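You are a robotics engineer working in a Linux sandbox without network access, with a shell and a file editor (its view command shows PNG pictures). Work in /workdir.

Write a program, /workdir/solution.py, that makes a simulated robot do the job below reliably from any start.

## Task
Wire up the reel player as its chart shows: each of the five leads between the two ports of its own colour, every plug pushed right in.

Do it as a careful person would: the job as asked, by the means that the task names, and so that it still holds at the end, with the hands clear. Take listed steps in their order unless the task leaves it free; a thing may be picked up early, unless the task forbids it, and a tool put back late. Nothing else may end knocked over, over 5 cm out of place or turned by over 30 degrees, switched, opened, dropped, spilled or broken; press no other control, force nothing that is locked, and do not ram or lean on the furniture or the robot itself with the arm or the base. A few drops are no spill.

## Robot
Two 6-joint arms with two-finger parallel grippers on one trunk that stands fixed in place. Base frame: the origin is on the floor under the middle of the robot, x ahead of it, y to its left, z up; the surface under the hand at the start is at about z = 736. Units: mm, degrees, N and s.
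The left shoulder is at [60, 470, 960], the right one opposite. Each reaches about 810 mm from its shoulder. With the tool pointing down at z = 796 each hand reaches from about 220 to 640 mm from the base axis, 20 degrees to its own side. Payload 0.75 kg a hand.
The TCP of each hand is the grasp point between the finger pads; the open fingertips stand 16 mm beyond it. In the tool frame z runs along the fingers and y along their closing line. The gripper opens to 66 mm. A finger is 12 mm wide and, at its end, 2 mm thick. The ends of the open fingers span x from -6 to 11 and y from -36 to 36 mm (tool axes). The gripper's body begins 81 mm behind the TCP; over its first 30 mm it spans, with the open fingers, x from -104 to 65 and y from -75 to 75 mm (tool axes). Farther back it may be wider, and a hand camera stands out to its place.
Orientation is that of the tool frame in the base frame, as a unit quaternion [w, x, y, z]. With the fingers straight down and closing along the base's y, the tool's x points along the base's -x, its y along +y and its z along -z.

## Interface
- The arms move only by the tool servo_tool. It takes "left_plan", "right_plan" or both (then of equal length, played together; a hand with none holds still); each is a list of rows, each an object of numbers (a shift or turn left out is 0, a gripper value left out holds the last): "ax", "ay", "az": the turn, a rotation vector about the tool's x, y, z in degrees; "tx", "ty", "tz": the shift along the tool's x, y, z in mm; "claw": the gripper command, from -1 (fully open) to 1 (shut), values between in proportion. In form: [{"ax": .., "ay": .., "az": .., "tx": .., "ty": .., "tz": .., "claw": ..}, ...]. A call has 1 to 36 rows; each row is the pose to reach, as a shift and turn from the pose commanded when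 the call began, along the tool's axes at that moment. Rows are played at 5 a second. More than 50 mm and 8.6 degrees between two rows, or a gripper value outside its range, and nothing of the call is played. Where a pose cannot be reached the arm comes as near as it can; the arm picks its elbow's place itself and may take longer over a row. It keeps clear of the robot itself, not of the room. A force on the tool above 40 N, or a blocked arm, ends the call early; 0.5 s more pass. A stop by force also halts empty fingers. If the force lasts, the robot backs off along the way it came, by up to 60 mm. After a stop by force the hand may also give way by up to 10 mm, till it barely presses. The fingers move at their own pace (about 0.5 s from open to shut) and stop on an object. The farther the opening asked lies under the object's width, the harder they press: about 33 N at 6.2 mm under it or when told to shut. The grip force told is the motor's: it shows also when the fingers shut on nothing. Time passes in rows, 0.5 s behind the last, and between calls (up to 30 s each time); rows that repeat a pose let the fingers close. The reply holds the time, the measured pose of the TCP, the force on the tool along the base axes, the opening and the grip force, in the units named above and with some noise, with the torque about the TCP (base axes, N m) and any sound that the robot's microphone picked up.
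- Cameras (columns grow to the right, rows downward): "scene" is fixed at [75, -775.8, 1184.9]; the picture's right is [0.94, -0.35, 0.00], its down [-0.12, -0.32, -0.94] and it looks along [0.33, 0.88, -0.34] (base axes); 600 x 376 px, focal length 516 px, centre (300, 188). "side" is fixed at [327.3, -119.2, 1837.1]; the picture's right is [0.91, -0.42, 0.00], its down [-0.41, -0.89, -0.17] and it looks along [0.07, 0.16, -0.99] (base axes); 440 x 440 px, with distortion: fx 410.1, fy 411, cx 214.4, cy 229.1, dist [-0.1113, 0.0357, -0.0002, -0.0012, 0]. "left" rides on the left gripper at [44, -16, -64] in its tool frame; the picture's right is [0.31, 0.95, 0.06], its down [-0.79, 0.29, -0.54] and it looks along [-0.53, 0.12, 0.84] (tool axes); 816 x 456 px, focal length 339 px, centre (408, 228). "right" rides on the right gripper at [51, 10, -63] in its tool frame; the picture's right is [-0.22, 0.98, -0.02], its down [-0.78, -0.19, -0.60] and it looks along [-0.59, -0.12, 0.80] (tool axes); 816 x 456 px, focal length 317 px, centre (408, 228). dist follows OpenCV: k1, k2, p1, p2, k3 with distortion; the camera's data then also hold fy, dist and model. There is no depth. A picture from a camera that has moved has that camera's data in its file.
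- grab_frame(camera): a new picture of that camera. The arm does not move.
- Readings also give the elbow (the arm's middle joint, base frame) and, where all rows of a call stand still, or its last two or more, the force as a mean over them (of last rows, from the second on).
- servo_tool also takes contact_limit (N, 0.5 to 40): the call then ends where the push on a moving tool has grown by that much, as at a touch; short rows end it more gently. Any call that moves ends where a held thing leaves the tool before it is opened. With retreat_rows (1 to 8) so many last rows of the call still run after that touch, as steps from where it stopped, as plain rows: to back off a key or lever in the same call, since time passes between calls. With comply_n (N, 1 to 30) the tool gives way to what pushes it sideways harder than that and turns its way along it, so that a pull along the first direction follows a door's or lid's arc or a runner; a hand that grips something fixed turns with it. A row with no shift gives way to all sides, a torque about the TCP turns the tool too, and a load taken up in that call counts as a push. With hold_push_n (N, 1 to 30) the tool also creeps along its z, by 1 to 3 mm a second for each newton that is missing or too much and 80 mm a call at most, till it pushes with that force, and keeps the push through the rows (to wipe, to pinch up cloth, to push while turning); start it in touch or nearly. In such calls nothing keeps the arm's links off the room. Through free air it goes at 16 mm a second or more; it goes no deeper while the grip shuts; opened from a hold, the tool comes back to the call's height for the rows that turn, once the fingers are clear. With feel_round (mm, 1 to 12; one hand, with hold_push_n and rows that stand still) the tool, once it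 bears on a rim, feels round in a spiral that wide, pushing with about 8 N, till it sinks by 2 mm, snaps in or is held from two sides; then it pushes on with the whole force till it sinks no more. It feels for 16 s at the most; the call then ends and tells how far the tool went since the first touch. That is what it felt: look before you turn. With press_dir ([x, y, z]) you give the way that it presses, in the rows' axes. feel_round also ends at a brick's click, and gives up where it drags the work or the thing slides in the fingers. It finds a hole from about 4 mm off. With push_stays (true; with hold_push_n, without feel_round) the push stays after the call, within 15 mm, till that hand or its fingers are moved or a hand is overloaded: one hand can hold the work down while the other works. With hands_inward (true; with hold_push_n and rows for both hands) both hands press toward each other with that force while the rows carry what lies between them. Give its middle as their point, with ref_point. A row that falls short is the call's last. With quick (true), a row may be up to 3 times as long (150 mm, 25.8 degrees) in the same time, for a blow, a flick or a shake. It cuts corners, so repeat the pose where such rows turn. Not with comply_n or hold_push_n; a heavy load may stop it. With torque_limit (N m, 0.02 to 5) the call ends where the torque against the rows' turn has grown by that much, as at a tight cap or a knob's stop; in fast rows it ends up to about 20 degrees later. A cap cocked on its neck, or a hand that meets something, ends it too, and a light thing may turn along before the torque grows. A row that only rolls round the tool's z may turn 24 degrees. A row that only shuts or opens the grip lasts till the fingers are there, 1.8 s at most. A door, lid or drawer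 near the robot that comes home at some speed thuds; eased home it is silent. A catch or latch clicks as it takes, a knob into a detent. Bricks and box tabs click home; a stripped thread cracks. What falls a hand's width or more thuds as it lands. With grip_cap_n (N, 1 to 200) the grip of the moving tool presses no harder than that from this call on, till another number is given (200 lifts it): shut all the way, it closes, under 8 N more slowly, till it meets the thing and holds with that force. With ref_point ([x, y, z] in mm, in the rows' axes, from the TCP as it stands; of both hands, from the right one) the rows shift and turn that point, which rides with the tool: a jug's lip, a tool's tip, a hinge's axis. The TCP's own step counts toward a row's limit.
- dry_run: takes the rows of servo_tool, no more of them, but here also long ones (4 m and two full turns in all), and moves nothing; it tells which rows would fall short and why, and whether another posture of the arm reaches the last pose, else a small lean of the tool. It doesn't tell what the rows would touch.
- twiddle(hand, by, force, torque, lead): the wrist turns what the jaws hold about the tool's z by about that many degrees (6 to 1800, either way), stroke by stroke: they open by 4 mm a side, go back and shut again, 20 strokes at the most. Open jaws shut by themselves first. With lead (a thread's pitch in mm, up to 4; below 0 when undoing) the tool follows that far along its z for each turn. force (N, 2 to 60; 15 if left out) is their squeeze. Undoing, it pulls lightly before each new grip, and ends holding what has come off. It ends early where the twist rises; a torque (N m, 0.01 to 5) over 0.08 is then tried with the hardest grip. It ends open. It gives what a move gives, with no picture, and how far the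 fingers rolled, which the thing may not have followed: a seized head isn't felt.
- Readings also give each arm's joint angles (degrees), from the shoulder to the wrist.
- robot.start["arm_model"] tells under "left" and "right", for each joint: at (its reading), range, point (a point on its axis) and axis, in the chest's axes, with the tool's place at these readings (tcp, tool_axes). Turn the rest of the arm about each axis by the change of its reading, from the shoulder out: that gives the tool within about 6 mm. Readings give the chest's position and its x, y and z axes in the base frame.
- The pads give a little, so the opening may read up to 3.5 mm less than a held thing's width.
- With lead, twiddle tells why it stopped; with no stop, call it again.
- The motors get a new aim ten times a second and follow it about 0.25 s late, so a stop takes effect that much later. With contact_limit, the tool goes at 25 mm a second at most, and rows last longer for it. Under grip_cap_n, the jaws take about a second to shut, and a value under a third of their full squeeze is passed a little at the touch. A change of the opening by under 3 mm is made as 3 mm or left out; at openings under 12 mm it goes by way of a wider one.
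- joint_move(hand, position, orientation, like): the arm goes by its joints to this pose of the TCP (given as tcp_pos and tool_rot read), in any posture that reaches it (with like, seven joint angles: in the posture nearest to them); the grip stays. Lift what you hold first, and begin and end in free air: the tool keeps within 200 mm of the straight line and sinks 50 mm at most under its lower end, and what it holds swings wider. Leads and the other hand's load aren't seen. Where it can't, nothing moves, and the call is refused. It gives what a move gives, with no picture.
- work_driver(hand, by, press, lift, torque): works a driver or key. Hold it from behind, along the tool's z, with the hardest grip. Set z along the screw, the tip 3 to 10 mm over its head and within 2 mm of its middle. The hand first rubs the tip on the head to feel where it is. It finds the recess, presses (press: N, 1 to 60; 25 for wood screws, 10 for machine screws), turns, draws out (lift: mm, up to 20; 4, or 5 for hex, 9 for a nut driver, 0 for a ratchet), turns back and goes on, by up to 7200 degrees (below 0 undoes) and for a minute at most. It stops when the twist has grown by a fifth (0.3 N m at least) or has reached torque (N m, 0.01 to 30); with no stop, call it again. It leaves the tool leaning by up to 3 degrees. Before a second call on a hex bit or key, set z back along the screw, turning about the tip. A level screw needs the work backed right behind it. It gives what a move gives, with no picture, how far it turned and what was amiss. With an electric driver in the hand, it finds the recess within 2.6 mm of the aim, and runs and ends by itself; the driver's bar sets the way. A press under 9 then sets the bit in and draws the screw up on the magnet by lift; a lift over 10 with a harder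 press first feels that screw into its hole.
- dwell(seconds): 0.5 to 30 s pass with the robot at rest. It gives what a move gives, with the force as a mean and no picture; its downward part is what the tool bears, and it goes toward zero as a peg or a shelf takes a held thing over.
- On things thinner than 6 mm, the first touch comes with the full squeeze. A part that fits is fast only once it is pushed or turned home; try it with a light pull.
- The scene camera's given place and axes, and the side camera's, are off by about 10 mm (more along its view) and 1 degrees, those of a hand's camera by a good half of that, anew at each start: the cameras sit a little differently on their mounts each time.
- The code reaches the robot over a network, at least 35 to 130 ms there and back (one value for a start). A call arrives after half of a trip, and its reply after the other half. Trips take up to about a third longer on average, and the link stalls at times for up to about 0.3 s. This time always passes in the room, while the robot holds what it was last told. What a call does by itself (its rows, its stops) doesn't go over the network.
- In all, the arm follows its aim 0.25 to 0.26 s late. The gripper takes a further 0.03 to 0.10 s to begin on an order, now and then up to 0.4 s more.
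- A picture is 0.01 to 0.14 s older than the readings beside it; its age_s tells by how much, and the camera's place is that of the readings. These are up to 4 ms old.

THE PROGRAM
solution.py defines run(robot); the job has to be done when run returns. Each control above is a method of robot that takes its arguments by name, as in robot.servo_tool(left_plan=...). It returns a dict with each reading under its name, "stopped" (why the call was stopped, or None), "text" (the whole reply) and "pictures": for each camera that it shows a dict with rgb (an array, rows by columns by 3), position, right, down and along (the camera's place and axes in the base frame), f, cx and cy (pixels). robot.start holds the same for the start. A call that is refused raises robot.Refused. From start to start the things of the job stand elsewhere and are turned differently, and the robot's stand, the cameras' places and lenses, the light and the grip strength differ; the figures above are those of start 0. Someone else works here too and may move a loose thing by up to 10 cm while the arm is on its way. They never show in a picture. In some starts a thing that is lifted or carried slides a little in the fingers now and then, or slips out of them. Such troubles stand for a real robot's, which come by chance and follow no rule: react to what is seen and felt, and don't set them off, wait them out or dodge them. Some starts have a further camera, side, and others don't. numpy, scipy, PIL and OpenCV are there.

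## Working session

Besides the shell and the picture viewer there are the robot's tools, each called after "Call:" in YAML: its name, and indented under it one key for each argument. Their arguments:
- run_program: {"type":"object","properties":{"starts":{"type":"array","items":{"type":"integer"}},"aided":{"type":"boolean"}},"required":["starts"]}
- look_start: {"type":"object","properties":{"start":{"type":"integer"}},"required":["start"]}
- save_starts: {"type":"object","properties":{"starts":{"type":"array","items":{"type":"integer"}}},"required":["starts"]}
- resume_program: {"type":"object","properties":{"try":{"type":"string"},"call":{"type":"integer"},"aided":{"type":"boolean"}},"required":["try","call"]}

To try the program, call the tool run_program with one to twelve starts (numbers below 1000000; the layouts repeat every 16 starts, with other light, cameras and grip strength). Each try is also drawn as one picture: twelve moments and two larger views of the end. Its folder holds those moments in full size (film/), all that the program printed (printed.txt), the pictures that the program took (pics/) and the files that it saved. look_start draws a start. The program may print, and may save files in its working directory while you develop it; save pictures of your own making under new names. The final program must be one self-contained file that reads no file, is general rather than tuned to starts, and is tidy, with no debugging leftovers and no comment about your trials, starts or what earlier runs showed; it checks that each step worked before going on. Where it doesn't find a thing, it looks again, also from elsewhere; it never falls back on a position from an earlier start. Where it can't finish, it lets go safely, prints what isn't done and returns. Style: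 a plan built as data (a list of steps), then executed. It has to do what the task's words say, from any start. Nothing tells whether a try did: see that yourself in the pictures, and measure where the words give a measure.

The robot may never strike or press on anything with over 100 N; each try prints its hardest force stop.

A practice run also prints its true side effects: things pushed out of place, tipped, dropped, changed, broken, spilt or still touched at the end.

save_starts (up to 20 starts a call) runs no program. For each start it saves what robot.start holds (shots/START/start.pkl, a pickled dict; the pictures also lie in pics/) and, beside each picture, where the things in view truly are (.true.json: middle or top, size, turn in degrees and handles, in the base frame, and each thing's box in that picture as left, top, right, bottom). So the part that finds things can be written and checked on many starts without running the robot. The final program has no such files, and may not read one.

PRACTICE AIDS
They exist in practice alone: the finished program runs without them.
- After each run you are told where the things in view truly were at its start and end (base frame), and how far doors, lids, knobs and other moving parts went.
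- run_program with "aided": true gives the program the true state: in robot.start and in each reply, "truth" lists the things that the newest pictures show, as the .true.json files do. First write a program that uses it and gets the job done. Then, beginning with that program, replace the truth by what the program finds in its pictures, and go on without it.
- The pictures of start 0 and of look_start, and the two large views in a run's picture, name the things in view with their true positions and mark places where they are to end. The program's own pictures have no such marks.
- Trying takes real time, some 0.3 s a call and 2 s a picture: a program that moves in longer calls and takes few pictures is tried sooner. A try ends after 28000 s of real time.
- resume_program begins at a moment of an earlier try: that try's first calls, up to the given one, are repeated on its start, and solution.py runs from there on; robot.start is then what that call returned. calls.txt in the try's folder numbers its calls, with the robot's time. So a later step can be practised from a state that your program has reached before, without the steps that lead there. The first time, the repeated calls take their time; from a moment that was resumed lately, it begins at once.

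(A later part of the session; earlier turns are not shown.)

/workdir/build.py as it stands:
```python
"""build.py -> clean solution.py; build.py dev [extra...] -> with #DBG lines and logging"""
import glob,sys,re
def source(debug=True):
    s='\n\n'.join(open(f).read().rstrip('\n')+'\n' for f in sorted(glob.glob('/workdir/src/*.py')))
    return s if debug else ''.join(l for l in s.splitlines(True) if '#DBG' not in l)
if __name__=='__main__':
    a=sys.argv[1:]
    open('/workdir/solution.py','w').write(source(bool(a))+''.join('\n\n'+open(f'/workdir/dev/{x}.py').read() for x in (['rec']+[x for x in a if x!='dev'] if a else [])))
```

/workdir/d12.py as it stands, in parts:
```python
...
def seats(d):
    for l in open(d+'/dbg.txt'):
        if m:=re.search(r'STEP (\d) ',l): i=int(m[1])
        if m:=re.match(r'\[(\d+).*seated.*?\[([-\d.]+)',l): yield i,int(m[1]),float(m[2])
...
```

Call:
resume_program:
  try: "024_start9609"
  call: 681

```text
start 9609: the program ran to its end; ended at 1442 s after 388 calls; force stops 1, the hardest at 40 N; side effects: none; picture: runs/028_start9609/film.png
truly, at the start (base frame, mm): red sound lead middle [319.0, -190.0, 744.0]; red sound plug middle [396.0, -89.0, 745.0], turned -54.0 degrees; red sound plug middle [440.0, -149.0, 745.0], turned -58.0 degrees; blue usb lead middle [276.0, -35.0, 744.0]; blue usb plug middle [381.0, 32.0, 745.0], turned -74.0 degrees; blue usb plug middle [400.0, -38.0, 745.0], turned -74.0 degrees; white sound lead middle [332.0, 21.0, 743.0]; white sound plug middle [443.0, 83.0, 745.0], turned -77.0 degrees; white sound plug middle [459.0, 13.0, 745.0], turned -77.0 degrees; green power lead middle [312.0, -219.0, 744.0]; green power plug middle [438.0, -229.0, 747.0],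 turned -108.0 degrees; green power plug middle [411.0, -292.0, 746.0], turned -110.0 degrees; yellow video lead middle [300.0, 215.0, 743.0]; yellow video plug middle [385.0, 306.0, 746.0], turned -60.0 degrees; yellow video plug middle [422.0, 244.0, 746.0], turned -60.0 degrees; tiny paintbrush middle [306.0, -450.0, 784.0], turned 93.0 degrees
truly, at the end (base frame, mm): red sound lead middle [405.0, -194.0, 759.0]; red sound plug middle [502.0, -63.0, 781.0], turned -87.0 degrees; red sound plug middle [515.0, -320.0, 781.0], turned -88.0 degrees; blue usb lead middle [391.0, -37.0, 759.0]; blue usb plug middle [494.0, 29.0, 781.0], turned -86.0 degrees; blue usb plug middle [503.0, -140.0, 781.0], turned -88.0 degrees; white sound lead middle [383.0, 225.0, 759.0]; white sound plug middle [482.0, 349.0, 781.0], turned -87.0 degrees; white sound plug middle [492.0, 122.0, 781.0], turned -86.0 degrees; green power lead middle [420.0, -127.0, 772.0]; green power plug middle [507.0, -228.0, 781.0], turned -79.0 degrees; green power plug middle [497.0, -17.0, 782.0], turned -86.0 degrees; yellow video lead middle [377.0, 157.0, 755.0]; yellow video plug middle [485.0, 227.0, 781.0], turned -87.0 degrees; yellow video plug middle [492.0, 76.0, 780.0], turned -87.0 degrees; tiny paintbrush middle [306.0, -450.0, 784.0], turned 93.0 degrees
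{}
```

```bash
cd /workdir && ./lq 028 | grep -v 'grip' | head -70
```

```text
[0] STEP 4 plug the blue lead
[4]  spot (-111 97 -144 | 0.81 1.00)
[7]  second 0.81 0.75 0.80 [-113.6 93.8 8.1 -141.9 -27.4 -77.8]
[16]  RELAY drag left 20 [-110.8 96.6] [-75.6 120.4 18.9 33.2] [-75.0 150.9]
[23]  shut 0.0 -17.0 [1.5 0.0 1.7 0.0 -0.0 -0.2]
[35]  spot (-119 85 -138 | 0.95 0.97)
[38]  second 0.95 0.84 0.85 [-118.7 85.5 8.7 -135.3 -13.8 100.9]
[47]  RELAY drag left 20 [-118.7 84.7] [-79.8 116.6 28.5 42.2] [-75.0 74.9]
[53]  shut 2.5 -14.5 [-0.1 0.0 0.1 -0.0 0.1 -0.2]
[66]  spot (-101 140 146 | 0.70 1.00)
[69]  spot (-99 139 142 | 0.89 1.00)
[72]  second 0.89 0.64 0.84 [-99.7 139.5 5.8 130.7 -26.9 -13.5]
[90]  lies [-100.5 139.4 3.9 130.5 -29.0 0.6]
[100]  RELAY drag left -10 [-100.5 139.4] [-108.6 65.5 5.9 -142.7] [-135.6 17.6]
[107]  shut 1.7 -15.3 [0.5 0.0 1.6 0.0 0.1 0.4]
[117] SETBACK the plug can't be brought within reach
[117] STEP 4 plug the blue lead
[120]  spot (-87 148 102 | 0.67 1.00)
[123]  spot (-87 148 103 | 0.76 1.00)
[126]  second 0.76 0.72 0.88 [-86.2 146.1 3.3 90.2 -22.7 -0.7]
[144]  lies [-87.0 146.3 3.7 90.8 -22.5 -0.1]
[154]  shut 16.4 -0.6 [-0.1 0.0 1.2 0.0 -0.1 0.0]
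[159]  held [0.4 0.1 1.7 -0.0 7.2 -0.4] 0.77 0.79 
[170]  held [-0.6 0.1 1.9 0.4 7.9 0.1] 0.89 0.89 
[173]  held [-1.0 0.0 1.9 0.5 7.7 0.0] 0.90 0.90 
[186]  PRESS blue left 50 push 21.0 [-4.2 -0.1 0.3] False
[195]  PRESS blue left 50 push 26 [-3.6 -0.3 0.3] False
[204]  STOPPED stopped in row 2 (left hand): the force on the tool passed its limit at 40 N (the readings
[215] STEP 5 plug the green lea
[220]  spot (-63 -373 -49 | 0.75 1.00) (-95 -305 -7 | 0.78 0.87)
[223]  second 0.78 0.78 0.79 [-95.0 -304.5 5.5 -6.7 -1.6 10.4]
[241]  lies [-94.4 -305.1 5.3 -7.1 -1.2 0.6]
[251]  shut 11.4 -0.4 [1.1 0.0 2.1 0.0 4.1 -21.0]
[256]  held [2.7 -0.2 -0.2 1.0 2.9 -33.5] 0.61 0.67 
[267]  held [2.1 -0.3 0.0 0.2 2.3 -36.6] 0.71 0.72 
[270]  held [2.0 -0.2 0.3 0.5 2.9 -37.1] 0.81 0.83 
[280]  PRESS green right 25 push 18 [1.1 -0.0 -0.6] True
[290] STEP 8 plug the green lea
[294]  spot 
[297]  spot (-65 -192 -58 | 0.94 1.00)
[300]  second 0.94 0.62 0.84 [-65.4 -191.8 5.4 -31.9 -34.9 -0.7]
[318]  lies [-66.0 -192.2 5.8 -33.2 -34.8 -11.7]
[328]  shut 11.2 -0.6 [0.2 0.0 1.3 -0.0 2.1 -11.2]
[333]  held [0.8 -0.2 0.6 0.3 2.6 -11.3] 0.76 0.77 
[342]  held [-0.1 -0.3 1.1 -0.3 2.2 -7.4] 0.85 0.86 
[345]  held [0.3 -0.4 1.2 -0.3 2.7 -8.3] 0.89 0.89 
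[358]  PRESS green right 30 push 23.0 [0.6 -0.3 -1.4] True
[368] STEP 4 plug the blue lead
[377] STEP 5 plug the green lea
```

```bash
cd /workdir && cp -r src old/src_028 && python3 build.py dev
```

```text
(no output)
```

Call:
run_program:
  starts: [105,101,99,100,111,96,110,103,104,106,108,102]

```text
start 105: the program ran to its end; ended at 1587 s after 1255 calls; force stops 3, the hardest at 40 N; side effects: none; picture: runs/029_start105/film.png
truly, at the start (base frame, mm): red sound lead middle [319.0, -190.0, 744.0]; red sound plug middle [396.0, -89.0, 745.0], turned -54.0 degrees; red sound plug middle [440.0, -149.0, 745.0], turned -58.0 degrees; blue usb lead middle [276.0, -35.0, 744.0]; blue usb plug middle [381.0, 32.0, 745.0], turned -74.0 degrees; blue usb plug middle [400.0, -38.0, 745.0], turned -74.0 degrees; white sound lead middle [332.0, 21.0, 743.0]; white sound plug middle [443.0, 83.0, 745.0], turned -77.0 degrees; white sound plug middle [459.0, 13.0, 745.0], turned -77.0 degrees; green power lead middle [312.0, -219.0, 744.0]; green power plug middle [438.0, -229.0, 747.0], turned -108.0 degrees; green power plug middle [411.0, -292.0, 746.0], turned -110.0 degrees; yellow video lead middle [300.0, 215.0, 743.0]; yellow video plug middle [385.0, 306.0, 746.0], turned -60.0 degrees; yellow video plug middle [422.0, 244.0, 746.0], turned -60.0 degrees
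truly, at the end (base frame, mm): red sound lead middle [407.0, -196.0, 757.0]; red sound plug middle [502.0, -63.0, 781.0], turned -86.0 degrees; red sound plug middle [515.0, -320.0, 781.0], turned -88.0 degrees; blue usb lead middle [398.0, -37.0, 756.0]; blue usb plug middle [494.0, 30.0, 781.0], turned -87.0 degrees; blue usb plug middle [503.0, -140.0, 781.0], turned -87.0 degrees; white sound lead middle [379.0, 231.0, 759.0]; white sound plug middle [482.0, 349.0, 781.0], turned -87.0 degrees; white sound plug middle [493.0, 122.0, 781.0], turned -87.0 degrees; green power lead middle [422.0, -128.0, 772.0]; green power plug middle [507.0, -228.0, 781.0], turned -87.0 degrees; green power plug middle [497.0, -17.0, 781.0], turned -86.0 degrees; yellow video lead middle [379.0, 144.0, 754.0]; yellow video plug middle [485.0, 227.0, 781.0], turned -87.0 degrees; yellow video plug middle [492.0, 76.0, 781.0], turned -87.0 degrees; tiny paintbrush middle [306.0, -450.0, 784.0], turned 93.0 degrees

start 101: the program ran to its end; ended at 1443 s after 1113 calls; force stops 3, the hardest at 40 N; side effects: none; picture: runs/029_start101/film.png
truly, at the start (base frame, mm): red sound lead middle [367.0, -41.0, 740.0]; red sound plug middle [492.0, -44.0, 743.0], turned -108.0 degrees; red sound plug middle [469.0, -113.0, 743.0], turned -108.0 degrees; blue usb lead middle [349.0, 68.0, 741.0]; blue usb plug middle [472.0, 79.0, 743.0], turned -101.0 degrees; blue usb plug middle [456.0, 8.0, 743.0], turned -101.0 degrees; white sound lead middle [313.0, 118.0, 741.0]; white sound plug middle [414.0, 191.0, 743.0], turned -72.0 degrees; white sound plug middle [439.0, 122.0, 743.0], turned -72.0 degrees; green power lead middle [320.0, -198.0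, 741.0]; green power plug middle [437.0, -237.0, 744.0], turned -125.0 degrees; green power plug middle [395.0, -295.0, 744.0], turned -125.0 degrees; yellow video lead middle [310.0, 247.0, 741.0]; yellow video plug middle [391.0, 339.0, 744.0], turned -59.0 degrees; yellow video plug middle [429.0, 278.0, 744.0], turned -59.0 degrees; tiny paintbrush middle [267.0, -399.0, 779.0], turned 87.0 degrees
truly, at the end (base frame, mm): red sound lead middle [401.0, -140.0, 759.0]; red sound plug middle [505.0, -26.0, 776.0], turned -93.0 degrees; red sound plug middle [492.0, -289.0, 776.0], turned -94.0 degrees; blue usb lead middle [426.0, 34.0, 761.0]; blue usb plug middle [506.0, 60.0, 776.0], turned -93.0 degrees; blue usb plug middle [498.0, -109.0, 776.0], turned -94.0 degrees; white sound lead middle [419.0, 242.0, 757.0]; white sound plug middle [523.0, 379.0, 776.0], turned -92.0 degrees; white sound plug middle [513.0, 146.0, 776.0], turned -92.0 degrees; green power lead middle [394.0, -101.0, 757.0]; green power plug middle [505.0, 17.0, 776.0], turned -92.0 degrees; green power plug middle [495.0, -198.0, 776.0], turned -93.0 degrees; yellow video lead middle [399.0, 184.0, 756.0]; yellow video plug middle [515.0, 257.0, 776.0], turned -92.0 degrees; yellow video plug middle [508.0, 103.0, 776.0], turned -93.0 degrees; tiny paintbrush middle [267.0, -399.0, 779.0], turned 87.0 degrees

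start 99: the program ran to its end; ended at 1365 s after 1095 calls; force stops 2, the hardest at 40 N; side effects: none; picture: runs/029_start99/film.png
truly, at the start (base frame, mm): red sound lead middle [280.0, -132.0, 744.0]; red sound plug middle [405.0, -129.0, 746.0], turned -106.0 degrees; red sound plug middle [385.0, -199.0, 746.0], turned -106.0 degrees; blue usb lead middle [305.0, 43.0, 746.0]; blue usb plug middle [418.0, -1.0, 746.0], turned -128.0 degrees; blue usb plug middle [375.0, -59.0, 746.0], turned -128.0 degrees; white sound lead middle [312.0, 122.0, 745.0]; white sound plug middle [438.0, 132.0, 746.0], turned -102.0 degrees; white sound plug middle [419.0, 62.0, 746.0], turned -103.0 degrees; green power lead middle [336.0, -393.0, 744.0]; green power plug middle [456.0, -365.0, 747.0], turned -94.0 degrees; green power plug middle [450.0, -437.0, 747.0], turned -94.0 degrees; yellow video lead middle [274.0, 176.0, 744.0]; yellow video plug middle [376.0, 245.0, 747.0], turned -73.0 degrees; yellow video plug middle [396.0, 176.0, 747.0], turned -72.0 degrees; tiny paintbrush middle [249.0, -501.0, 786.0], turned 86.0 degrees
truly, at the end (base frame, mm): red sound lead middle [388.0, -254.0, 761.0]; red sound plug middle [498.0, -133.0, 779.0], turned -93.0 degrees; red sound plug middle [478.0, -397.0, 779.0], turned -94.0 degrees; blue usb lead middle [384.0, -126.0, 760.0]; blue usb plug middle [502.0, -48.0, 779.0], turned -94.0 degrees; blue usb plug middle [490.0, -218.0, 779.0], turned -94.0 degrees; white sound lead middle [412.0, 161.0, 759.0]; white sound plug middle [526.0, 271.0, 779.0], turned -94.0 degrees; white sound plug middle [511.0, 36.0, 779.0], turned -94.0 degrees; green power lead middle [384.0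, -195.0, 761.0]; green power plug middle [499.0, -91.0, 779.0], turned -93.0 degrees; green power plug middle [484.0, -305.0, 779.0], turned -95.0 degrees; yellow video lead middle [398.0, 81.0, 759.0]; yellow video plug middle [516.0, 148.0, 779.0], turned -94.0 degrees; yellow video plug middle [505.0, -6.0, 779.0], turned -94.0 degrees; hourglass middle [453.0, 457.0, 805.0], turned -94.0 degrees

start 100: the program ran to its end; ended at 1566 s after 1140 calls; force stops 2, the hardest at 40 N; side effects: none; picture: runs/029_start100/film.png
truly, at the start (base frame, mm): red sound lead middle [322.0, -62.0, 750.0]; red sound plug middle [446.0, -32.0, 752.0], turned -89.0 degrees; red sound plug middle [440.0, -104.0, 752.0], turned -95.0 degrees; blue usb lead middle [360.0, -19.0, 749.0]; blue usb plug middle [406.0, 90.0, 752.0], turned -45.0 degrees; blue usb plug middle [472.0, 48.0, 752.0], turned -42.0 degrees; white sound lead middle [275.0, 182.0, 749.0]; white sound plug middle [365.0, 270.0, 752.0], turned -63.0 degrees; white sound plug middle [398.0, 206.0, 752.0], turned -63.0 degrees; green power lead middle [487.0, -294.0, 749.0]; green power plug middle [583.0, -216.0, 753.0], turned -68.0 degrees; green power plug middle [610.0, -282.0, 753.0], turned -68.0 degrees; yellow video lead middle [348.0, 247.0, 750.0]; yellow video plug middle [415.0, 351.0, 752.0], turned -50.0 degrees; yellow video plug middle [461.0, 296.0, 752.0], turned -50.0 degrees; tiny paintbrush middle [416.0, -383.0, 789.0], turned 103.0 degrees
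truly, at the end (base frame, mm): red sound lead middle [474.0, -115.0, 768.0]; red sound plug middle [545.0, 37.0, 786.0], turned -77.0 degrees; red sound plug middle [602.0, -218.0, 786.0], turned -78.0 degrees; blue usb lead middle [433.0, 14.0, 766.0]; blue usb plug middle [523.0, 123.0, 786.0], turned -77.0 degrees; blue usb plug middle [561.0, -43.0, 786.0], turned -77.0 degrees; white sound lead middle [376.0, 297.0, 765.0]; white sound plug middle [455.0, 435.0, 786.0], turned -77.0 degrees; white sound plug middle [506.0, 210.0, 786.0], turned -78.0 degrees; green power lead middle [450.0, -47.0, 765.0]; green power plug middle [533.0, 79.0, 786.0], turned -77.0 degrees; green power plug middle [580.0, -129.0, 785.0], turned -77.0 degrees; yellow video lead middle [394.0, 222.0, 767.0]; yellow video plug middle [480.0, 315.0, 786.0], turned -77.0 degrees; yellow video plug middle [513.0, 166.0, 786.0], turned -77.0 degrees; tiny paintbrush middle [416.0, -383.0, 789.0], turned 103.0 degrees

start 111: the program ran to its end; ended at 1448 s after 1117 calls; force stops 1, the hardest at 40 N; side effects: none; picture: runs/029_start111/film.png
truly, at the start (base frame, mm): red sound lead middle [368.0, -153.0, 738.0]; red sound plug middle [493.0, -157.0, 740.0], turned -108.0 degrees; red sound plug middle [469.0, -226.0, 740.0], turned -109.0 degrees; blue usb lead middle [376.0, -78.0, 738.0]; blue usb plug middle [458.0, 14.0, 739.0], turned -57.0 degrees; blue usb plug middle [494.0, -47.0, 739.0], turned -60.0 degrees; white sound lead middle [306.0, 153.0, 739.0]; white sound plug middle [431.0, 141.0, 740.0], turned -107.0 degrees; white sound plug middle [402.0, 73.0, 740.0], turned -115.0 degrees; green power lead middle [266.0, -226.0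, 737.0]; green power plug middle [385.0, -257.0, 740.0], turned -122.0 degrees; green power plug middle [347.0, -318.0, 740.0], turned -122.0 degrees; yellow video lead middle [325.0, 207.0, 737.0]; yellow video plug middle [414.0, 284.0, 740.0], turned -71.0 degrees; yellow video plug middle [452.0, 219.0, 740.0], turned -67.0 degrees; tiny paintbrush middle [320.0, -455.0, 779.0], turned 93.0 degrees
truly, at the end (base frame, mm): red sound lead middle [430.0, -195.0, 754.0]; red sound plug middle [524.0, -59.0, 772.0], turned -87.0 degrees; red sound plug middle [536.0, -324.0, 772.0], turned -88.0 degrees; blue usb lead middle [411.0, -68.0, 753.0]; blue usb plug middle [518.0, 25.0, 772.0], turned -87.0 degrees; blue usb plug middle [526.0, -145.0, 772.0], turned -87.0 degrees; white sound lead middle [415.0, 209.0, 765.0]; white sound plug middle [504.0, 345.0, 772.0], turned 93.0 degrees; white sound plug middle [516.0, 109.0, 772.0], turned 93.0 degrees; green power lead middle [418.0, -129.0, 755.0]; green power plug middle [520.0, -17.0, 772.0], turned -87.0 degrees; green power plug middle [530.0, -232.0, 773.0], turned -88.0 degrees; yellow video lead middle [407.0, 171.0, 755.0]; yellow video plug middle [508.0, 222.0, 772.0], turned -87.0 degrees; yellow video plug middle [516.0, 67.0, 772.0], turned -88.0 degrees; tiny paintbrush middle [320.0, -455.0, 779.0], turned 93.0 degrees

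start 96: the program ran to its end; ended at 1485 s after 1142 calls; force stops 1, the hardest at 40 N; side effects: none; picture: runs/029_start96/film.png
truly, at the start (base frame, mm): red sound lead middle [265.0, -67.0, 738.0]; red sound plug middle [391.0, -62.0, 741.0], turned -105.0 degrees; red sound plug middle [372.0, -132.0, 741.0], turned -105.0 degrees; blue usb lead middle [356.0, 78.0, 738.0]; blue usb plug middle [459.0, 145.0, 740.0], turned -77.0 degrees; blue usb plug middle [480.0, 75.0, 740.0], turned -74.0 degrees; white sound lead middle [261.0, 67.0, 739.0]; white sound plug middle [325.0, 171.0, 741.0], turned -50.0 degrees; white sound plug middle [386.0, 109.0, 741.0], turned -58.0 degrees; green power lead middle [419.0, -249.0, 738.0]; green power plug middle [536.0, -209.0, 742.0], turned -88.0 degrees; green power plug middle [538.0, -281.0, 742.0], turned -88.0 degrees; yellow video lead middle [292.0, 340.0, 738.0]; yellow video plug middle [399.0, 402.0, 741.0], turned -77.0 degrees; yellow video plug middle [415.0, 332.0, 741.0], turned -77.0 degrees; tiny paintbrush middle [360.0, -425.0, 779.0], turned 99.0 degrees
truly, at the end (base frame, mm): red sound lead middle [436.0, -155.0, 758.0]; red sound plug middle [517.0, -11.0, 774.0], turned -80.0 degrees; red sound plug middle [558.0, -272.0, 774.0], turned -81.0 degrees; blue usb lead middle [414.0, 14.0, 756.0]; blue usb plug middle [501.0, 74.0, 774.0], turned -83.0 degrees; blue usb plug middle [528.0, -94.0, 774.0], turned -83.0 degrees; white sound lead middle [398.0, 220.0, 763.0]; white sound plug middle [452.0, 389.0, 774.0], turned -80.0 degrees; white sound plug middle [490.0, 159.0, 774.0], turned -81.0 degrees; green power lead middle [435.0, -121.0, 758.0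]; green power plug middle [508.0, 30.0, 774.0], turned -79.0 degrees; green power plug middle [542.0, -181.0, 774.0], turned -83.0 degrees; yellow video lead middle [369.0, 184.0, 754.0]; yellow video plug middle [470.0, 268.0, 774.0], turned -81.0 degrees; yellow video plug middle [494.0, 116.0, 773.0], turned -81.0 degrees; tiny paintbrush middle [360.0, -425.0, 779.0], turned 99.0 degrees

start 110: the program ran to its end; ended at 1478 s after 1128 calls; force stops 4, the hardest at 40 N; side effects: none; picture: runs/029_start110/film.png
truly, at the start (base frame, mm): red sound lead middle [265.0, -208.0, 734.0]; red sound plug middle [365.0, -130.0, 737.0], turned -69.0 degrees; red sound plug middle [391.0, -198.0, 737.0], turned -69.0 degrees; blue usb lead middle [279.0, -52.0, 734.0]; blue usb plug middle [384.0, 15.0, 737.0], turned -74.0 degrees; blue usb plug middle [403.0, -55.0, 737.0], turned -74.0 degrees; white sound lead middle [333.0, 81.0, 734.0]; white sound plug middle [445.0, 139.0, 737.0], turned -79.0 degrees; white sound plug middle [459.0, 68.0, 737.0], turned -79.0 degrees; green power lead middle [339.0, -261.0, 734.0]; green power plug middle [461.0, -211.0, 738.0], turned -114.0 degrees; green power plug middle [431.0, -277.0, 738.0], turned -114.0 degrees; yellow video lead middle [378.0, 300.0, 734.0]; yellow video plug middle [496.0, 262.0, 737.0], turned -125.0 degrees; yellow video plug middle [455.0, 203.0, 737.0], turned -125.0 degrees; tiny paintbrush middle [235.0, -492.0, 776.0], turned 86.0 degrees
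truly, at the end (base frame, mm): red sound lead middle [368.0, -249.0, 753.0]; red sound plug middle [480.0, -130.0, 771.0], turned -94.0 degrees; red sound plug middle [460.0, -389.0, 772.0], turned -95.0 degrees; blue usb lead middle [366.0, -115.0, 751.0]; blue usb plug middle [484.0, -40.0, 771.0], turned -94.0 degrees; blue usb plug middle [472.0, -209.0, 772.0], turned -94.0 degrees; white sound lead middle [394.0, 168.0, 752.0]; white sound plug middle [511.0, 279.0, 772.0], turned -94.0 degrees; white sound plug middle [493.0, 49.0, 771.0], turned -95.0 degrees; green power lead middle [372.0, -211.0, 752.0]; green power plug middle [481.0, -85.0, 771.0], turned -94.0 degrees; green power plug middle [465.0, -297.0, 772.0], turned -95.0 degrees; yellow video lead middle [380.0, 93.0, 750.0]; yellow video plug middle [499.0, 157.0, 771.0], turned -94.0 degrees; yellow video plug middle [488.0, 5.0, 772.0], turned -94.0 degrees; hourglass middle [442.0, 465.0, 794.0], turned -94.0 degrees

start 103: the program ran to its end; ended at 1409 s after 1073 calls; force stops 3, the hardest at 40 N; side effects: none; picture: runs/029_start103/film.png
truly, at the start (base frame, mm): red sound lead middle [398.0, -104.0, 745.0]; red sound plug middle [497.0, -25.0, 748.0], turned -68.0 degrees; red sound plug middle [524.0, -92.0, 748.0], turned -68.0 degrees; blue usb lead middle [317.0, 12.0, 745.0]; blue usb plug middle [422.0, 78.0, 748.0], turned -75.0 degrees; blue usb plug middle [441.0, 8.0, 748.0], turned -75.0 degrees; white sound lead middle [258.0, 254.0, 747.0]; white sound plug middle [385.0, 258.0, 748.0], turned -96.0 degrees; white sound plug middle [368.0, 194.0, 748.0], turned -105.0 degrees; green power lead middle [387.0, -297.0, 745.0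]; green power plug middle [466.0, -201.0, 749.0], turned -56.0 degrees; green power plug middle [506.0, -260.0, 749.0], turned -56.0 degrees; yellow video lead middle [273.0, 322.0, 745.0]; yellow video plug middle [371.0, 398.0, 748.0], turned -69.0 degrees; yellow video plug middle [397.0, 331.0, 748.0], turned -70.0 degrees; tiny paintbrush middle [397.0, -388.0, 787.0], turned 102.0 degrees
truly, at the end (base frame, mm): red sound lead middle [456.0, -118.0, 762.0]; red sound plug middle [530.0, 28.0, 783.0], turned -78.0 degrees; red sound plug middle [584.0, -225.0, 783.0], turned -78.0 degrees; blue usb lead middle [415.0, 14.0, 762.0]; blue usb plug middle [509.0, 116.0, 783.0], turned -78.0 degrees; blue usb plug middle [544.0, -50.0, 783.0], turned -78.0 degrees; white sound lead middle [372.0, 294.0, 779.0]; white sound plug middle [445.0, 430.0, 783.0], turned 103.0 degrees; white sound plug middle [492.0, 206.0, 783.0], turned 102.0 degrees; green power lead middle [435.0, -60.0, 762.0]; green power plug middle [519.0, 72.0, 783.0], turned -78.0 degrees; green power plug middle [562.0, -136.0, 783.0], turned -78.0 degrees; yellow video lead middle [371.0, 214.0, 761.0]; yellow video plug middle [468.0, 309.0, 783.0], turned -78.0 degrees; yellow video plug middle [499.0, 161.0, 783.0], turned -78.0 degrees; tiny paintbrush middle [397.0, -388.0, 787.0], turned 102.0 degrees

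start 104: the program ran to its end; ended at 1508 s after 1119 calls; force stops 3, the hardest at 40 N; side effects: none; picture: runs/029_start104/film.png
truly, at the start (base frame, mm): red sound lead middle [292.0, -149.0, 742.0]; red sound plug middle [418.0, -158.0, 744.0], turned -112.0 degrees; red sound plug middle [388.0, -233.0, 744.0], turned -113.0 degrees; blue usb lead middle [319.0, -85.0, 742.0]; blue usb plug middle [406.0, 3.0, 744.0], turned -61.0 degrees; blue usb plug middle [440.0, -61.0, 744.0], turned -64.0 degrees; white sound lead middle [376.0, 221.0, 741.0]; white sound plug middle [500.0, 243.0, 744.0], turned -96.0 degrees; white sound plug middle [492.0, 172.0, 744.0], turned -96.0 degrees; green power lead middle [357.0, -324.0, 742.0]; green power plug middle [479.0, -346.0, 745.0], turned -117.0 degrees; green power plug middle [446.0, -410.0, 745.0], turned -117.0 degrees; yellow video lead middle [285.0, 336.0, 742.0]; yellow video plug middle [402.0, 295.0, 745.0], turned -127.0 degrees; yellow video plug middle [359.0, 237.0, 745.0], turned -126.0 degrees; hourglass middle [455.0, 483.0, 804.0], turned -93.0 degrees
truly, at the end (base frame, mm): red sound lead middle [402.0, -232.0, 759.0]; red sound plug middle [510.0, -110.0, 778.0], turned -92.0 degrees; red sound plug middle [497.0, -370.0, 779.0], turned -93.0 degrees; blue usb lead middle [395.0, -100.0, 757.0]; blue usb plug middle [511.0, -20.0, 778.0], turned -92.0 degrees; blue usb plug middle [504.0, -190.0, 778.0], turned -93.0 degrees; white sound lead middle [416.0, 189.0, 758.0]; white sound plug middle [529.0, 299.0, 779.0], turned -92.0 degrees; white sound plug middle [518.0, 69.0, 778.0], turned -93.0 degrees; green power lead middle [399.0, -185.0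, 759.0]; green power plug middle [510.0, -65.0, 778.0], turned -91.0 degrees; green power plug middle [500.0, -278.0, 778.0], turned -93.0 degrees; yellow video lead middle [403.0, 105.0, 759.0]; yellow video plug middle [521.0, 177.0, 778.0], turned -93.0 degrees; yellow video plug middle [514.0, 24.0, 779.0], turned -93.0 degrees; tiny paintbrush middle [275.0, -480.0, 784.0], turned 87.0 degrees

start 106: the program ran to its end; ended at 1562 s after 1278 calls; force stops 3, the hardest at 40 N; side effects: none; picture: runs/029_start106/film.png
truly, at the start (base frame, mm): red sound lead middle [328.0, -190.0, 739.0]; red sound plug middle [453.0, -180.0, 742.0], turned -102.0 degrees; red sound plug middle [438.0, -251.0, 742.0], turned -102.0 degrees; blue usb lead middle [287.0, -20.0, 739.0]; blue usb plug middle [410.0, -29.0, 741.0], turned -111.0 degrees; blue usb plug middle [384.0, -96.0, 741.0], turned -111.0 degrees; white sound lead middle [391.0, 140.0, 739.0]; white sound plug middle [518.0, 164.0, 742.0], turned -102.0 degrees; white sound plug middle [503.0, 94.0, 742.0], turned -102.0 degrees; green power lead middle [307.0, -360.0, 739.0]; green power plug middle [420.0, -308.0, 742.0], turned -82.0 degrees; green power plug middle [429.0, -380.0, 742.0], turned -82.0 degrees; yellow video lead middle [299.0, 223.0, 739.0]; yellow video plug middle [413.0, 271.0, 742.0], turned -84.0 degrees; yellow video plug middle [420.0, 200.0, 742.0], turned -84.0 degrees; tiny paintbrush middle [267.0, -482.0, 778.0], turned 86.0 degrees
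truly, at the end (base frame, mm): red sound lead middle [404.0, -234.0, 755.0]; red sound plug middle [514.0, -116.0, 775.0], turned -94.0 degrees; red sound plug middle [494.0, -377.0, 775.0], turned -95.0 degrees; blue usb lead middle [399.0, -104.0, 755.0]; blue usb plug middle [517.0, -28.0, 775.0], turned -94.0 degrees; blue usb plug middle [505.0, -198.0, 775.0], turned -94.0 degrees; white sound lead middle [427.0, 176.0, 753.0]; white sound plug middle [542.0, 290.0, 775.0], turned -93.0 degrees; white sound plug middle [526.0, 58.0, 775.0], turned -94.0 degrees; green power lead middle [421.0, -201.0, 760.0]; green power plug middle [515.0, -72.0, 775.0], turned -94.0 degrees; green power plug middle [499.0, -286.0, 775.0], turned -94.0 degrees; yellow video lead middle [412.0, 98.0, 755.0]; yellow video plug middle [531.0, 168.0, 775.0], turned -94.0 degrees; yellow video plug middle [520.0, 15.0, 775.0], turned -94.0 degrees; tiny paintbrush middle [267.0, -482.0, 778.0], turned 86.0 degrees

start 108: the program ran to its end; ended at 1297 s after 1006 calls; force stops 1, the hardest at 40 N; side effects: none; picture: runs/029_start108/film.png
truly, at the start (base frame, mm): red sound lead middle [300.0, -201.0, 738.0]; red sound plug middle [426.0, -214.0, 741.0], turned -113.0 degrees; red sound plug middle [398.0, -281.0, 741.0], turned -113.0 degrees; blue usb lead middle [285.0, -27.0, 738.0]; blue usb plug middle [403.0, 12.0, 740.0], turned -88.0 degrees; blue usb plug middle [405.0, -60.0, 740.0], turned -88.0 degrees; white sound lead middle [343.0, 149.0, 738.0]; white sound plug middle [469.0, 164.0, 741.0], turned -100.0 degrees; white sound plug middle [457.0, 93.0, 741.0], turned -100.0 degrees; green power lead middle [304.0,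 -411.0, 738.0]; green power plug middle [412.0, -350.0, 742.0], turned -77.0 degrees; green power plug middle [428.0, -420.0, 742.0], turned -77.0 degrees; yellow video lead middle [274.0, 197.0, 739.0]; yellow video plug middle [376.0, 270.0, 741.0], turned -71.0 degrees; yellow video plug middle [398.0, 201.0, 741.0], turned -71.0 degrees; tiny paintbrush middle [223.0, -495.0, 780.0], turned 82.0 degrees
truly, at the end (base frame, mm): red sound lead middle [368.0, -262.0, 757.0]; red sound plug middle [489.0, -151.0, 776.0], turned -98.0 degrees; red sound plug middle [453.0, -406.0, 777.0], turned -98.0 degrees; blue usb lead middle [375.0, -129.0, 755.0]; blue usb plug middle [499.0, -60.0, 776.0], turned -98.0 degrees; blue usb plug middle [475.0, -228.0, 776.0], turned -98.0 degrees; white sound lead middle [423.0, 159.0, 755.0]; white sound plug middle [547.0, 257.0, 776.0], turned -98.0 degrees; white sound plug middle [515.0, 31.0, 776.0], turned -98.0 degrees; green power lead middle [369.0, -200.0, 755.0]; green power plug middle [493.0, -105.0, 776.0], turned -97.0 degrees; green power plug middle [463.0, -315.0, 776.0], turned -98.0 degrees; yellow video lead middle [403.0, 78.0, 754.0]; yellow video plug middle [527.0, 135.0, 775.0], turned -97.0 degrees; yellow video plug middle [506.0, -14.0, 776.0], turned -98.0 degrees; hourglass middle [493.0, 446.0, 806.0], turned -98.0 degrees

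start 102: the program ran to its end; ended at 1259 s after 976 calls; force stops 3, the hardest at 40 N; side effects: none; picture: runs/029_start102/film.png
truly, at the start (base frame, mm): red sound lead middle [319.0, -148.0, 745.0]; red sound plug middle [415.0, -66.0, 747.0], turned -66.0 degrees; red sound plug middle [445.0, -132.0, 747.0], turned -66.0 degrees; blue usb lead middle [294.0, 10.0, 746.0]; blue usb plug middle [399.0, 75.0, 747.0], turned -77.0 degrees; blue usb plug middle [417.0, 4.0, 747.0], turned -76.0 degrees; white sound lead middle [343.0, 47.0, 745.0]; white sound plug middle [411.0, 143.0, 747.0], turned -58.0 degrees; white sound plug middle [472.0, 90.0, 747.0], turned -57.0 degrees; green power lead middle [371.0, -256.0, 745.0]; green power plug middle [492.0, -228.0, 748.0], turned -94.0 degrees; green power plug middle [486.0, -300.0, 748.0], turned -94.0 degrees; yellow video lead middle [334.0, 277.0, 745.0]; yellow video plug middle [447.0, 328.0, 748.0], turned -83.0 degrees; yellow video plug middle [456.0, 256.0, 748.0], turned -83.0 degrees; tiny paintbrush middle [386.0, -411.0, 784.0], turned 100.0 degrees
truly, at the end (base frame, mm): red sound lead middle [454.0, -142.0, 763.0]; red sound plug middle [533.0, 2.0, 782.0], turned -79.0 degrees; red sound plug middle [579.0, -254.0, 782.0], turned -80.0 degrees; blue usb lead middle [418.0, -15.0, 762.0]; blue usb plug middle [514.0, 90.0, 782.0], turned -80.0 degrees; blue usb plug middle [544.0, -78.0, 782.0], turned -80.0 degrees; white sound lead middle [378.0, 259.0, 765.0]; white sound plug middle [460.0, 405.0, 782.0], turned -79.0 degrees; white sound plug middle [501.0, 179.0, 782.0], turned -80.0 degrees; green power lead middle [435.0, -82.0, 763.0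]; green power plug middle [522.0, 45.0, 782.0], turned -79.0 degrees; green power plug middle [560.0, -164.0, 782.0], turned -80.0 degrees; yellow video lead middle [381.0, 212.0, 763.0]; yellow video plug middle [479.0, 284.0, 782.0], turned -80.0 degrees; yellow video plug middle [506.0, 134.0, 782.0], turned -80.0 degrees; tiny paintbrush middle [386.0, -411.0, 784.0], turned 100.0 degrees
```

```bash
cd /workdir && ./sm 029 | sed -E 's/\[[0-9]+\] STOPPED r[0-9]+ . [0-9]+N//g'; cat d12.py; OPENBLAS_NUM_THREADS=1 python3 d12.py 029
```

```text
== 029_start100 [1138 1560s]
 [570] PRESS red left 35 push 22 [-1.9 -1.1 -0.2] False [605] RELAY drag left -10 [-149.2 203.1] [-109.9 211.0 18.3 -169.0] [-75.0  [720] RELAY right 20 -13 29 [-84.0 -49.2] [785] RELAY right 30 -13 24 [-84.0 -19.2] [880] PRESS green left 35 push 20.0 [-3.9 -0.6 0.0] False [975] PRESS red right 30 push 20 [-4.0 0.2 0.5] False  
== 029_start101 [1111 1439s]
[348] PRESS yellow left 25 push 20.0 [-5.4 -0.1 0.3] False  [434] PRESS white left 35 push 20.0 [-3.2 -0.5 0.6] False [595] PRESS red right 20 push 22 [-0.1 -0.5 -0.3] False [655] RELAY left 30 -13 21 [-104.0 -94.2] [774] RELAY drag right 20 [-18.7 -84.9] [-83.3 -132.3 3.0 27.7] [-139.6 -16 [854] PRESS red right 20 push 21 [-0.4 -0.1 -0.9] False  [950] PRESS green right 35 push 20.0 [-3.6 -0.1 -1.1] False  
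== 029_start102 [974 1254s]
   
== 029_start103 [1071 1404s]
 [317] PRESS yellow left 35 push 26 [-1.1 -0.2 0.7] False [417] PRESS yellow left 25 push 26 [-0.0 0.3 0.2] False [603] RELAY right 10 -13 28 [-124.0 -33.2]   
== 029_start104 [1117 1502s]
[225] RELAY left 10 -13 13 [-144.0 161.1]  [696] PRESS white left 20 push 21.0 [-2.3 0.4 -0.6] False  [941] !another lead came up with the plug  
== 029_start105 [1253 1582s]
  [300] PRESS red right 35 push 26 [-0.8 0.4 0.6] False [373] PRESS red right 15 push 20 [-4.3 -0.3 -0.3] False [384] PRESS red right 15 push 26.0 [-0.9 0.0 0.4] False [470] PRESS white left 15 push 22.0 [-4.3 -0.2 1.3] False [576] PRESS yellow left 35 push 26 [-1.7 -0.1 1.1] False [600] PRESS yellow left 35 push 26 [-1.4 -0.2 0.5] False [674] PRESS yellow left 30 push 21.0 [-4.5 0.2 0.3] False [796] RELAY drag left 20 [-113.5 93.7] [-84.1 112.9 14.0 25.2] [-75.0 139.6 [826] RELAY drag left 20 [-109.3 99.1] [-79.3 121.8 29.9 56.4] [-75.0 84.1] [997] PRESS green right 25 push 22.0 [-2.5 0.1 0.3] False [1030] PRESS green right 40 push 26 [-1.3 0.7 -0.0] False [1111] PRESS green right 35 push 21.0 [-4.9 -0.2 -0.3] False  [1226] PRESS blue right 35 push 26 [-1.1 0.3 0.2] False 
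== 029_start106 [1276 1557s]
  [300] PRESS yellow left 35 push 21.0 [-5.1 0.3 -0.4] False  [332] PRESS yellow left 45 push 26 [-1.1 0.3 0.2] False [400] PRESS white left 35 push 22 [-2.2 0.3 0.3] False [633] PRESS green right 10 push 21.0 [-3.8 -0.7 -0.3] False [795] PRESS red right 15 push 22.0 [-4.8 -0.4 0.3] False [874] PRESS red right 30 push 22 [-1.7 -1.0 -0.6] False [969] STOPPED stopped in row 1 (right hand): the arm was blocked; the comma [979] STOPPED stopped in row 1 (right hand): the arm was blocked; the comma [991] STOPPED stopped in row 1 (right hand): the arm was blocked; the comma [1001] STOPPED stopped in row 1 (right hand): the arm was blocked; the comm [1021] !the plug does not go into the port [1067] !something keeps the fingers from the plug [1086] RELAY drag right -10 [-69.7 -142.1] [-109.5 -118.3 2.6 146.6] [-156. [1238] PRESS green right 35 push 27 [-0.8 -0.4 0.4] False 
== 029_start108 [1004 1292s]
 [420] PRESS white left 40 push 21.0 [-4.4 -1.0 0.0] False [651] PRESS white left 25 push 21.0 [-4.4 -0.6 1.7] False [760] PRESS green right 35 push 26 [-0.6 0.2 0.0] False [911] PRESS red right 15 push 21 [-3.6 -0.3 -0.5] False [922] PRESS red right 15 push 26.0 [-1.1 -0.7 -0.3] False 
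== 029_start110 [1126 1472s]
[226] RELAY left 10 -13 25 [-84.0 161.4]   [371] PRESS yellow left 40 push 26 [-1.5 0.2 0.3] False [660] PRESS red right 10 push 21 [-4.6 -0.5 -0.3] False  [861] RELAY left 30 -13 25 [-104.0 281.4]  
== 029_start111 [1115 1444s]
 [466] PRESS red right 20 push 21 [-3.7 0.1 -0.4] False [477] PRESS red right 20 push 26.0 [-2.0 0.0 -0.3] False [559] PRESS white left 30 push 20 [-2.8 0.5 -0.7] False [647] PRESS white left 20 push 22.0 [-4.1 -0.1 -0.2] False [687] RELAY right 30 -13 30 [-84.0 -154.5] [793] PRESS blue right 35 push 26 [-0.5 1.2 0.1] False [873] PRESS red right 25 push 20.0 [-3.7 0.4 0.1] False 
== 029_start96 [1140 1479s]
[652] PRESS white left 15 push 21 [-2.7 0.9 -0.4] False  [822] PRESS green right 30 push 22.0 [-1.6 -0.1 0.0] False [891] !another lead came up with the plug [943] !the lead is caught [1028] PRESS red right 25 push 22 [-1.8 0.0 0.2] False [1100] PRESS green left 35 push 26 [0.1 0.2 -0.1] False 
== 029_start99 [1093 1360s]
[175] RELAY left 30 -13 14 [-104.0 40.6]  [709] PRESS white left 25 push 22.0 [-1.0 0.2 0.7] False [732] PRESS white left 25 push 26 [-0.5 -0.0 0.5] False [809] PRESS green right 15 push 22.0 [-2.5 -0.8 -0.9] False [971] PRESS red right 15 push 20 [-4.6 -0.9 0.4] False [982] PRESS red right 15 push 26.0 [-2.5 -1.1 0.3] False  
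from off import *
import re
def seats(d):
    for l in open(d+'/dbg.txt'):
        if m:=re.search(r'STEP (\d) ',l): i=int(m[1])
        if m:=re.match(r'\[(\d+).*seated.*?\[([-\d.]+)',l): yield i,int(m[1]),float(m[2])
if __name__=='__main__':
  for d in sys.argv[1:]:
    d='runs/'+d;J,V=job(d);R={}
    for i,n,x in seats(d):
        if len(R.get(i,()))>4: continue
        p=J.bench.ports[i];K=J.bench.kinds[p.colour];vs=[V[max(k for k in V if k<n)],V[n]]
        F=frame_behind_plug(p,vs,[-K.edge_image(v) for v in vs],J.bench.scale)
        m=K.fit(vs,F@pose((x if x<-3.5 else 0,0,0)),(2,.1,.1,20 if K.round else 2,1,1))
        R.setdefault(i,[]).append('%.1f'%within(F,m.frame[:3,3])[0])
    print(d[9:],' | '.join('%s '%J.bench.ports[i].colour[0]+' '.join(R[i]) for i in sorted(R)))Traceback (most recent call last):
  File "/workdir/d12.py", line 9, in <module>
    d='runs/'+d;J,V=job(d);R={}
                    ~~~^^^
  File "/workdir/off.py", line 37, in job
    A,V,N,K=cal(d);J=Job.__new__(Job);L=load(d);J.__init__(Stub(L[1][1].get('start',L[0][2])));J.arms=list(A.values());J.bench=Bench([Port(*p) for p in N['ports']]);J.hands=[Hand(a,J.bench) for a in J.arms]
            ~~~^^^
  File "/workdir/off.py", line 28, in cal
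    A,V=views(d);N={}
        ~~~~~^^^
  File "/workdir/off.py", line 13, in views
    L=load(d);r=Stub(L[1][1].get('start',L[0][2]));A={h:Arm(r,h) for h in('left','right')};V=[];n=0
  File "/workdir/kin.py", line 7, in load
    f=open(d+'/log.pkl','rb');L=[]
FileNotFoundError: [Errno 2] No such file or directory: 'runs/029/log.pkl'
```

```bash
cd /workdir && cat > gaps.py <<'E'
import sys,glob
from d12 import seats
for d in sorted(glob.glob('runs/'+sys.argv[1]+'*')):
    R={i:x for i,n,x in seats(d)};print(d[14:],*[R[i] for i in sorted(R)])
E
OPENBLAS_NUM_THREADS=1 python3 gaps.py 029; ./lg 029_start106 925 1003 | cut -c1-120 | head -48; ./lq 029_start100 575 650; ./lq 029_start96 870 1000
```

```text
100 -0.1 -0.1 -0.4 -0.3 -0.5 -0.2 0.1 -0.5 -0.4 -0.2
101 -0.3 -0.8 -0.4 -0.5 -0.6 -0.2 0.1 -0.3 0.1 -0.1
102 -0.3 -0.2 -0.5 -0.3 -0.5 -0.2 -0.1 -0.5 -0.0 -0.1
103 -0.1 -0.4 -0.5 -0.5 -0.4 -0.3 -0.1 -0.3 -0.2 -0.0
104 0.0 -0.3 -0.5 -0.2 -0.7 -0.3 0.1 -0.4 0.2 0.4
105 -0.2 -0.4 -0.4 -0.3 -0.5 0.1 -0.0 -0.2 0.2 0.1
106 -0.5 -0.2 -0.5 -0.5 -0.7 -0.1 -0.2 -0.2 -0.4 -0.1
108 -0.3 -0.4 -0.3 -0.6 -0.7 -0.3 -0.1 -0.3 -0.3 0.5
110 -0.1 -0.3 -0.3 0.1 -0.7 -0.7 -0.2 -0.1 -0.0 -0.1
111 -0.3 -0.6 -0.3 -0.5 -0.6 -0.1 0.1 -0.4 0.5 -0.2
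96 0.0 0.1 -0.2 -0.3 -0.7 -0.5 -0.1 -0.3 -0.7 0.0
99 -0.4 -0.2 -0.4 -0.5 -0.6 -0.1 -0.2 -0.3 0.2 0.3
[928 1144s]  astride [1.3 1.4 1.5] [1.0 2.0 8.0] [-1.6 1.1 0.2 0.4 -0.4 -0.9] 0.80
[930 1146s]  shut 15.7 -0.2 [-2.0 0.0 -1.8 0.0 -1.9 0.0]
[935 1151s]  held [-0.6 0.0 -2.4 0.9 -1.7 0.6] 0.56 0.60 
[939 1156s]     miss 10 [7.0 12.0 -8.0]
[940 1158s]     miss 21 [8.0 16.0 -10.0]
[941 1159s]     miss 23 [7.0 14.0 -9.0]
[943 1160s]  held [-1.8 0.1 -5.0 0.3 -7.1 5.0] 0.67 0.70 
[946 1163s]  held [-2.5 0.1 -4.9 -0.2 -6.9 5.8] 0.77 0.77 
[947 1165s]     trim [-17.6 15.9 1.4]
[948 1165s]     trim [-15.3 15.1 -0.0]
[949 1166s]     trim [-12.3 14.3 1.0]
[950 1167s]     0.0 [-10.5 13.1 0.2] [1.7 0.1] [-9  7  3] 
[950 1167s]     trim [-10.5 13.1 0.2]
[951 1168s]     0.0 [-6.3 12.9 1.8] [1.6 -0.1] [-12   8   3] 
[955 1172s]  held [-2.7 0.1 -6.0 -0.5 -9.5 5.0] 0.79 0.79 
[956 1174s]     trim [-8.5 5.0 2.7]
[957 1175s]     trim [-7.7 4.7 1.6]
[958 1176s]     trim [-8.5 4.2 0.4]
[959 1176s]     0.0 [-6.1 5.0 -0.3] [0.7 -0.1] [-10   8   3] 
[959 1176s]     trim [-6.1 5.0 -0.3]
[960 1177s]     0.0 [-3.0 5.3 -1.0] [0.4 -0.1] [-11   9   2] 
[961 1178s]     0.0 [-2.5 4.7 -1.1] [-0.2 0.1] [-9  9  2] 
[964 1180s]  held [-2.8 -0.0 -6.1 -0.9 -10.0 5.4] 0.78 0.78 
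[966 1184s]     0.0 [-1.6 1.6 -2.7] [0.0 -0.1] [-12   8   3] 
[967 1184s]     2.0 [-1.5 1.3 -2.4] [-0.1 -0.1] [-7 18 -9] 
[968 1185s]     4.0 [-1.5 1.1 -2.3] [-0.1 -0.1] [-9 18 -8] 
[969 1186s]  STOPPED stopped in row 1 (right hand): the arm was blocked; the commanded pose is now the measured
[974 1190s]  held [-2.8 -0.2 -6.1 -1.1 -9.8 5.9] 0.74 0.74 
[976 1193s]     0.0 [-1.4 0.8 -0.9] [-0.4 -0.2] [-13   6   4] 
[977 1194s]     2.0 [-1.5 0.7 -0.7] [-0.2 -0.3] [-1 22 -9] 
[978 1194s]     4.0 [-1.5 0.6 -0.4] [0.1 -0.3] [-5 22 -8] 
[979 1196s]  STOPPED stopped in row 1 (right hand): the arm was blocked; the commanded pose is now the measured
[984 1199s]  held [-3.0 -0.2 -6.0 -1.1 -9.9 5.9] 0.73 0.73 
[985 1200s]     trim [-7.3 -0.7 -1.6]
[987 1203s]     0.0 [-1.6 1.0 -1.8] [-0.1 -0.3] [-14   5   4] 
[988 1203s]     2.0 [-1.6 0.9 -1.6] [-0.1 -0.5] [-12  11  -3] 
[989 1204s]     4.0 [-1.5 0.9 -1.5] [-0.1 -0.4] [-7 21 -8] 
[990 1205s]     6.0 [-1.5 0.9 -1.5] [-0.1 -0.4] [-15  13  -7] 
[991 1206s]  STOPPED stopped in row 1 (right hand): the arm was blocked; the commanded pose is now the measured
[996 1210s]  held [-3.2 -0.2 -6.0 -1.3 -10.0 6.1] 0.73 0.73 
[998 1213s]     0.0 [-1.7 -0.1 -0.9] [-0.0 -0.1] [-12   7   4] 
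[999 1214s]     2.0 [-1.6 -0.0 -0.8] [0.2 -0.1] [-3 20 -8] 
[1000 1214s]     4.0 [-1.5 -0.1 -0.8] [0.3 -0.1] [-7 17 -9] 
[1001 1215s]  STOPPED stopped in row 1 (right hand): the arm was blocked; the commanded pose is now the measured
[579]  PRESS red left 35 push 22.0 [1.2 -1.0 -0.3] True
[589] STEP 0 plug the white lea
[593]  spot (-149 203 -164 | 0.71 0.82)
[596]  second 0.71 0.69 0.71 [-149.6 202.4 5.3 -162.4 0.6 2.7]
[605]  RELAY drag left -10 [-149.2 203.1] [-109.9 211.0 18.3 -169.0] [-75.0 221.6]
[612]  shut 2.1 -9.8 [-0.5 0.0 -0.1 0.0 -0.0 -0.1]
[625]  spot (-123 213 23 | 0.77 0.68)
[628]  second 0.77 0.77 0.78 [-122.7 213.5 3.1 24.3 -0.4 1.5]
[646]  lies [-122.9 213.3 4.3 24.1 1.1 0.8]
[646]  grip left 15 -13 0 18 -0
[880]  shut 10.0 -1.6 [0.1 0.0 -1.1 0.0 -1.1 -0.4]
[885]  held [0.6 -0.0 -1.3 -0.3 -0.8 2.3] 0.69 0.71 COVERED
[891] SETBACK another lead came up with the plug
[891] STEP 9 plug the red lead 
[894]  spot (-163 -186 -60 | 0.76 0.87)
[897]  second 0.76 0.81 0.80 [-163.7 -186.4 6.1 -60.0 -1.1 -11.8]
[915]  lies [-162.6 -186.1 4.9 -59.4 -1.2 2.6]
[915]  grip right 25 -13 0 15 -0
[925]  shut 11.2 -0.4 [-0.9 0.0 -0.9 0.0 -0.4 0.3]
[930]  held [-0.4 -1.5 1.4 -0.9 -1.4 -29.8] 0.80 0.81 
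[943] SETBACK the lead is caught
[959] STEP 9 plug the red lead 
[962]  spot (-158 -221 -48 | 0.97 1.00)
[965]  second 0.97 0.94 0.96 [-157.6 -220.9 3.4 -46.2 -5.3 -6.5]
[983]  lies [-157.0 -221.3 4.3 -46.3 -3.0 -1.0]
[983]  grip right 25 -13 0 15 -0
[993]  shut 10.0 -1.6 [-0.5 0.0 -1.2 -0.0 -1.9 -1.1]
[998]  held [0.1 -0.2 -1.6 0.0 -2.0 2.5] 0.75 0.80 
```

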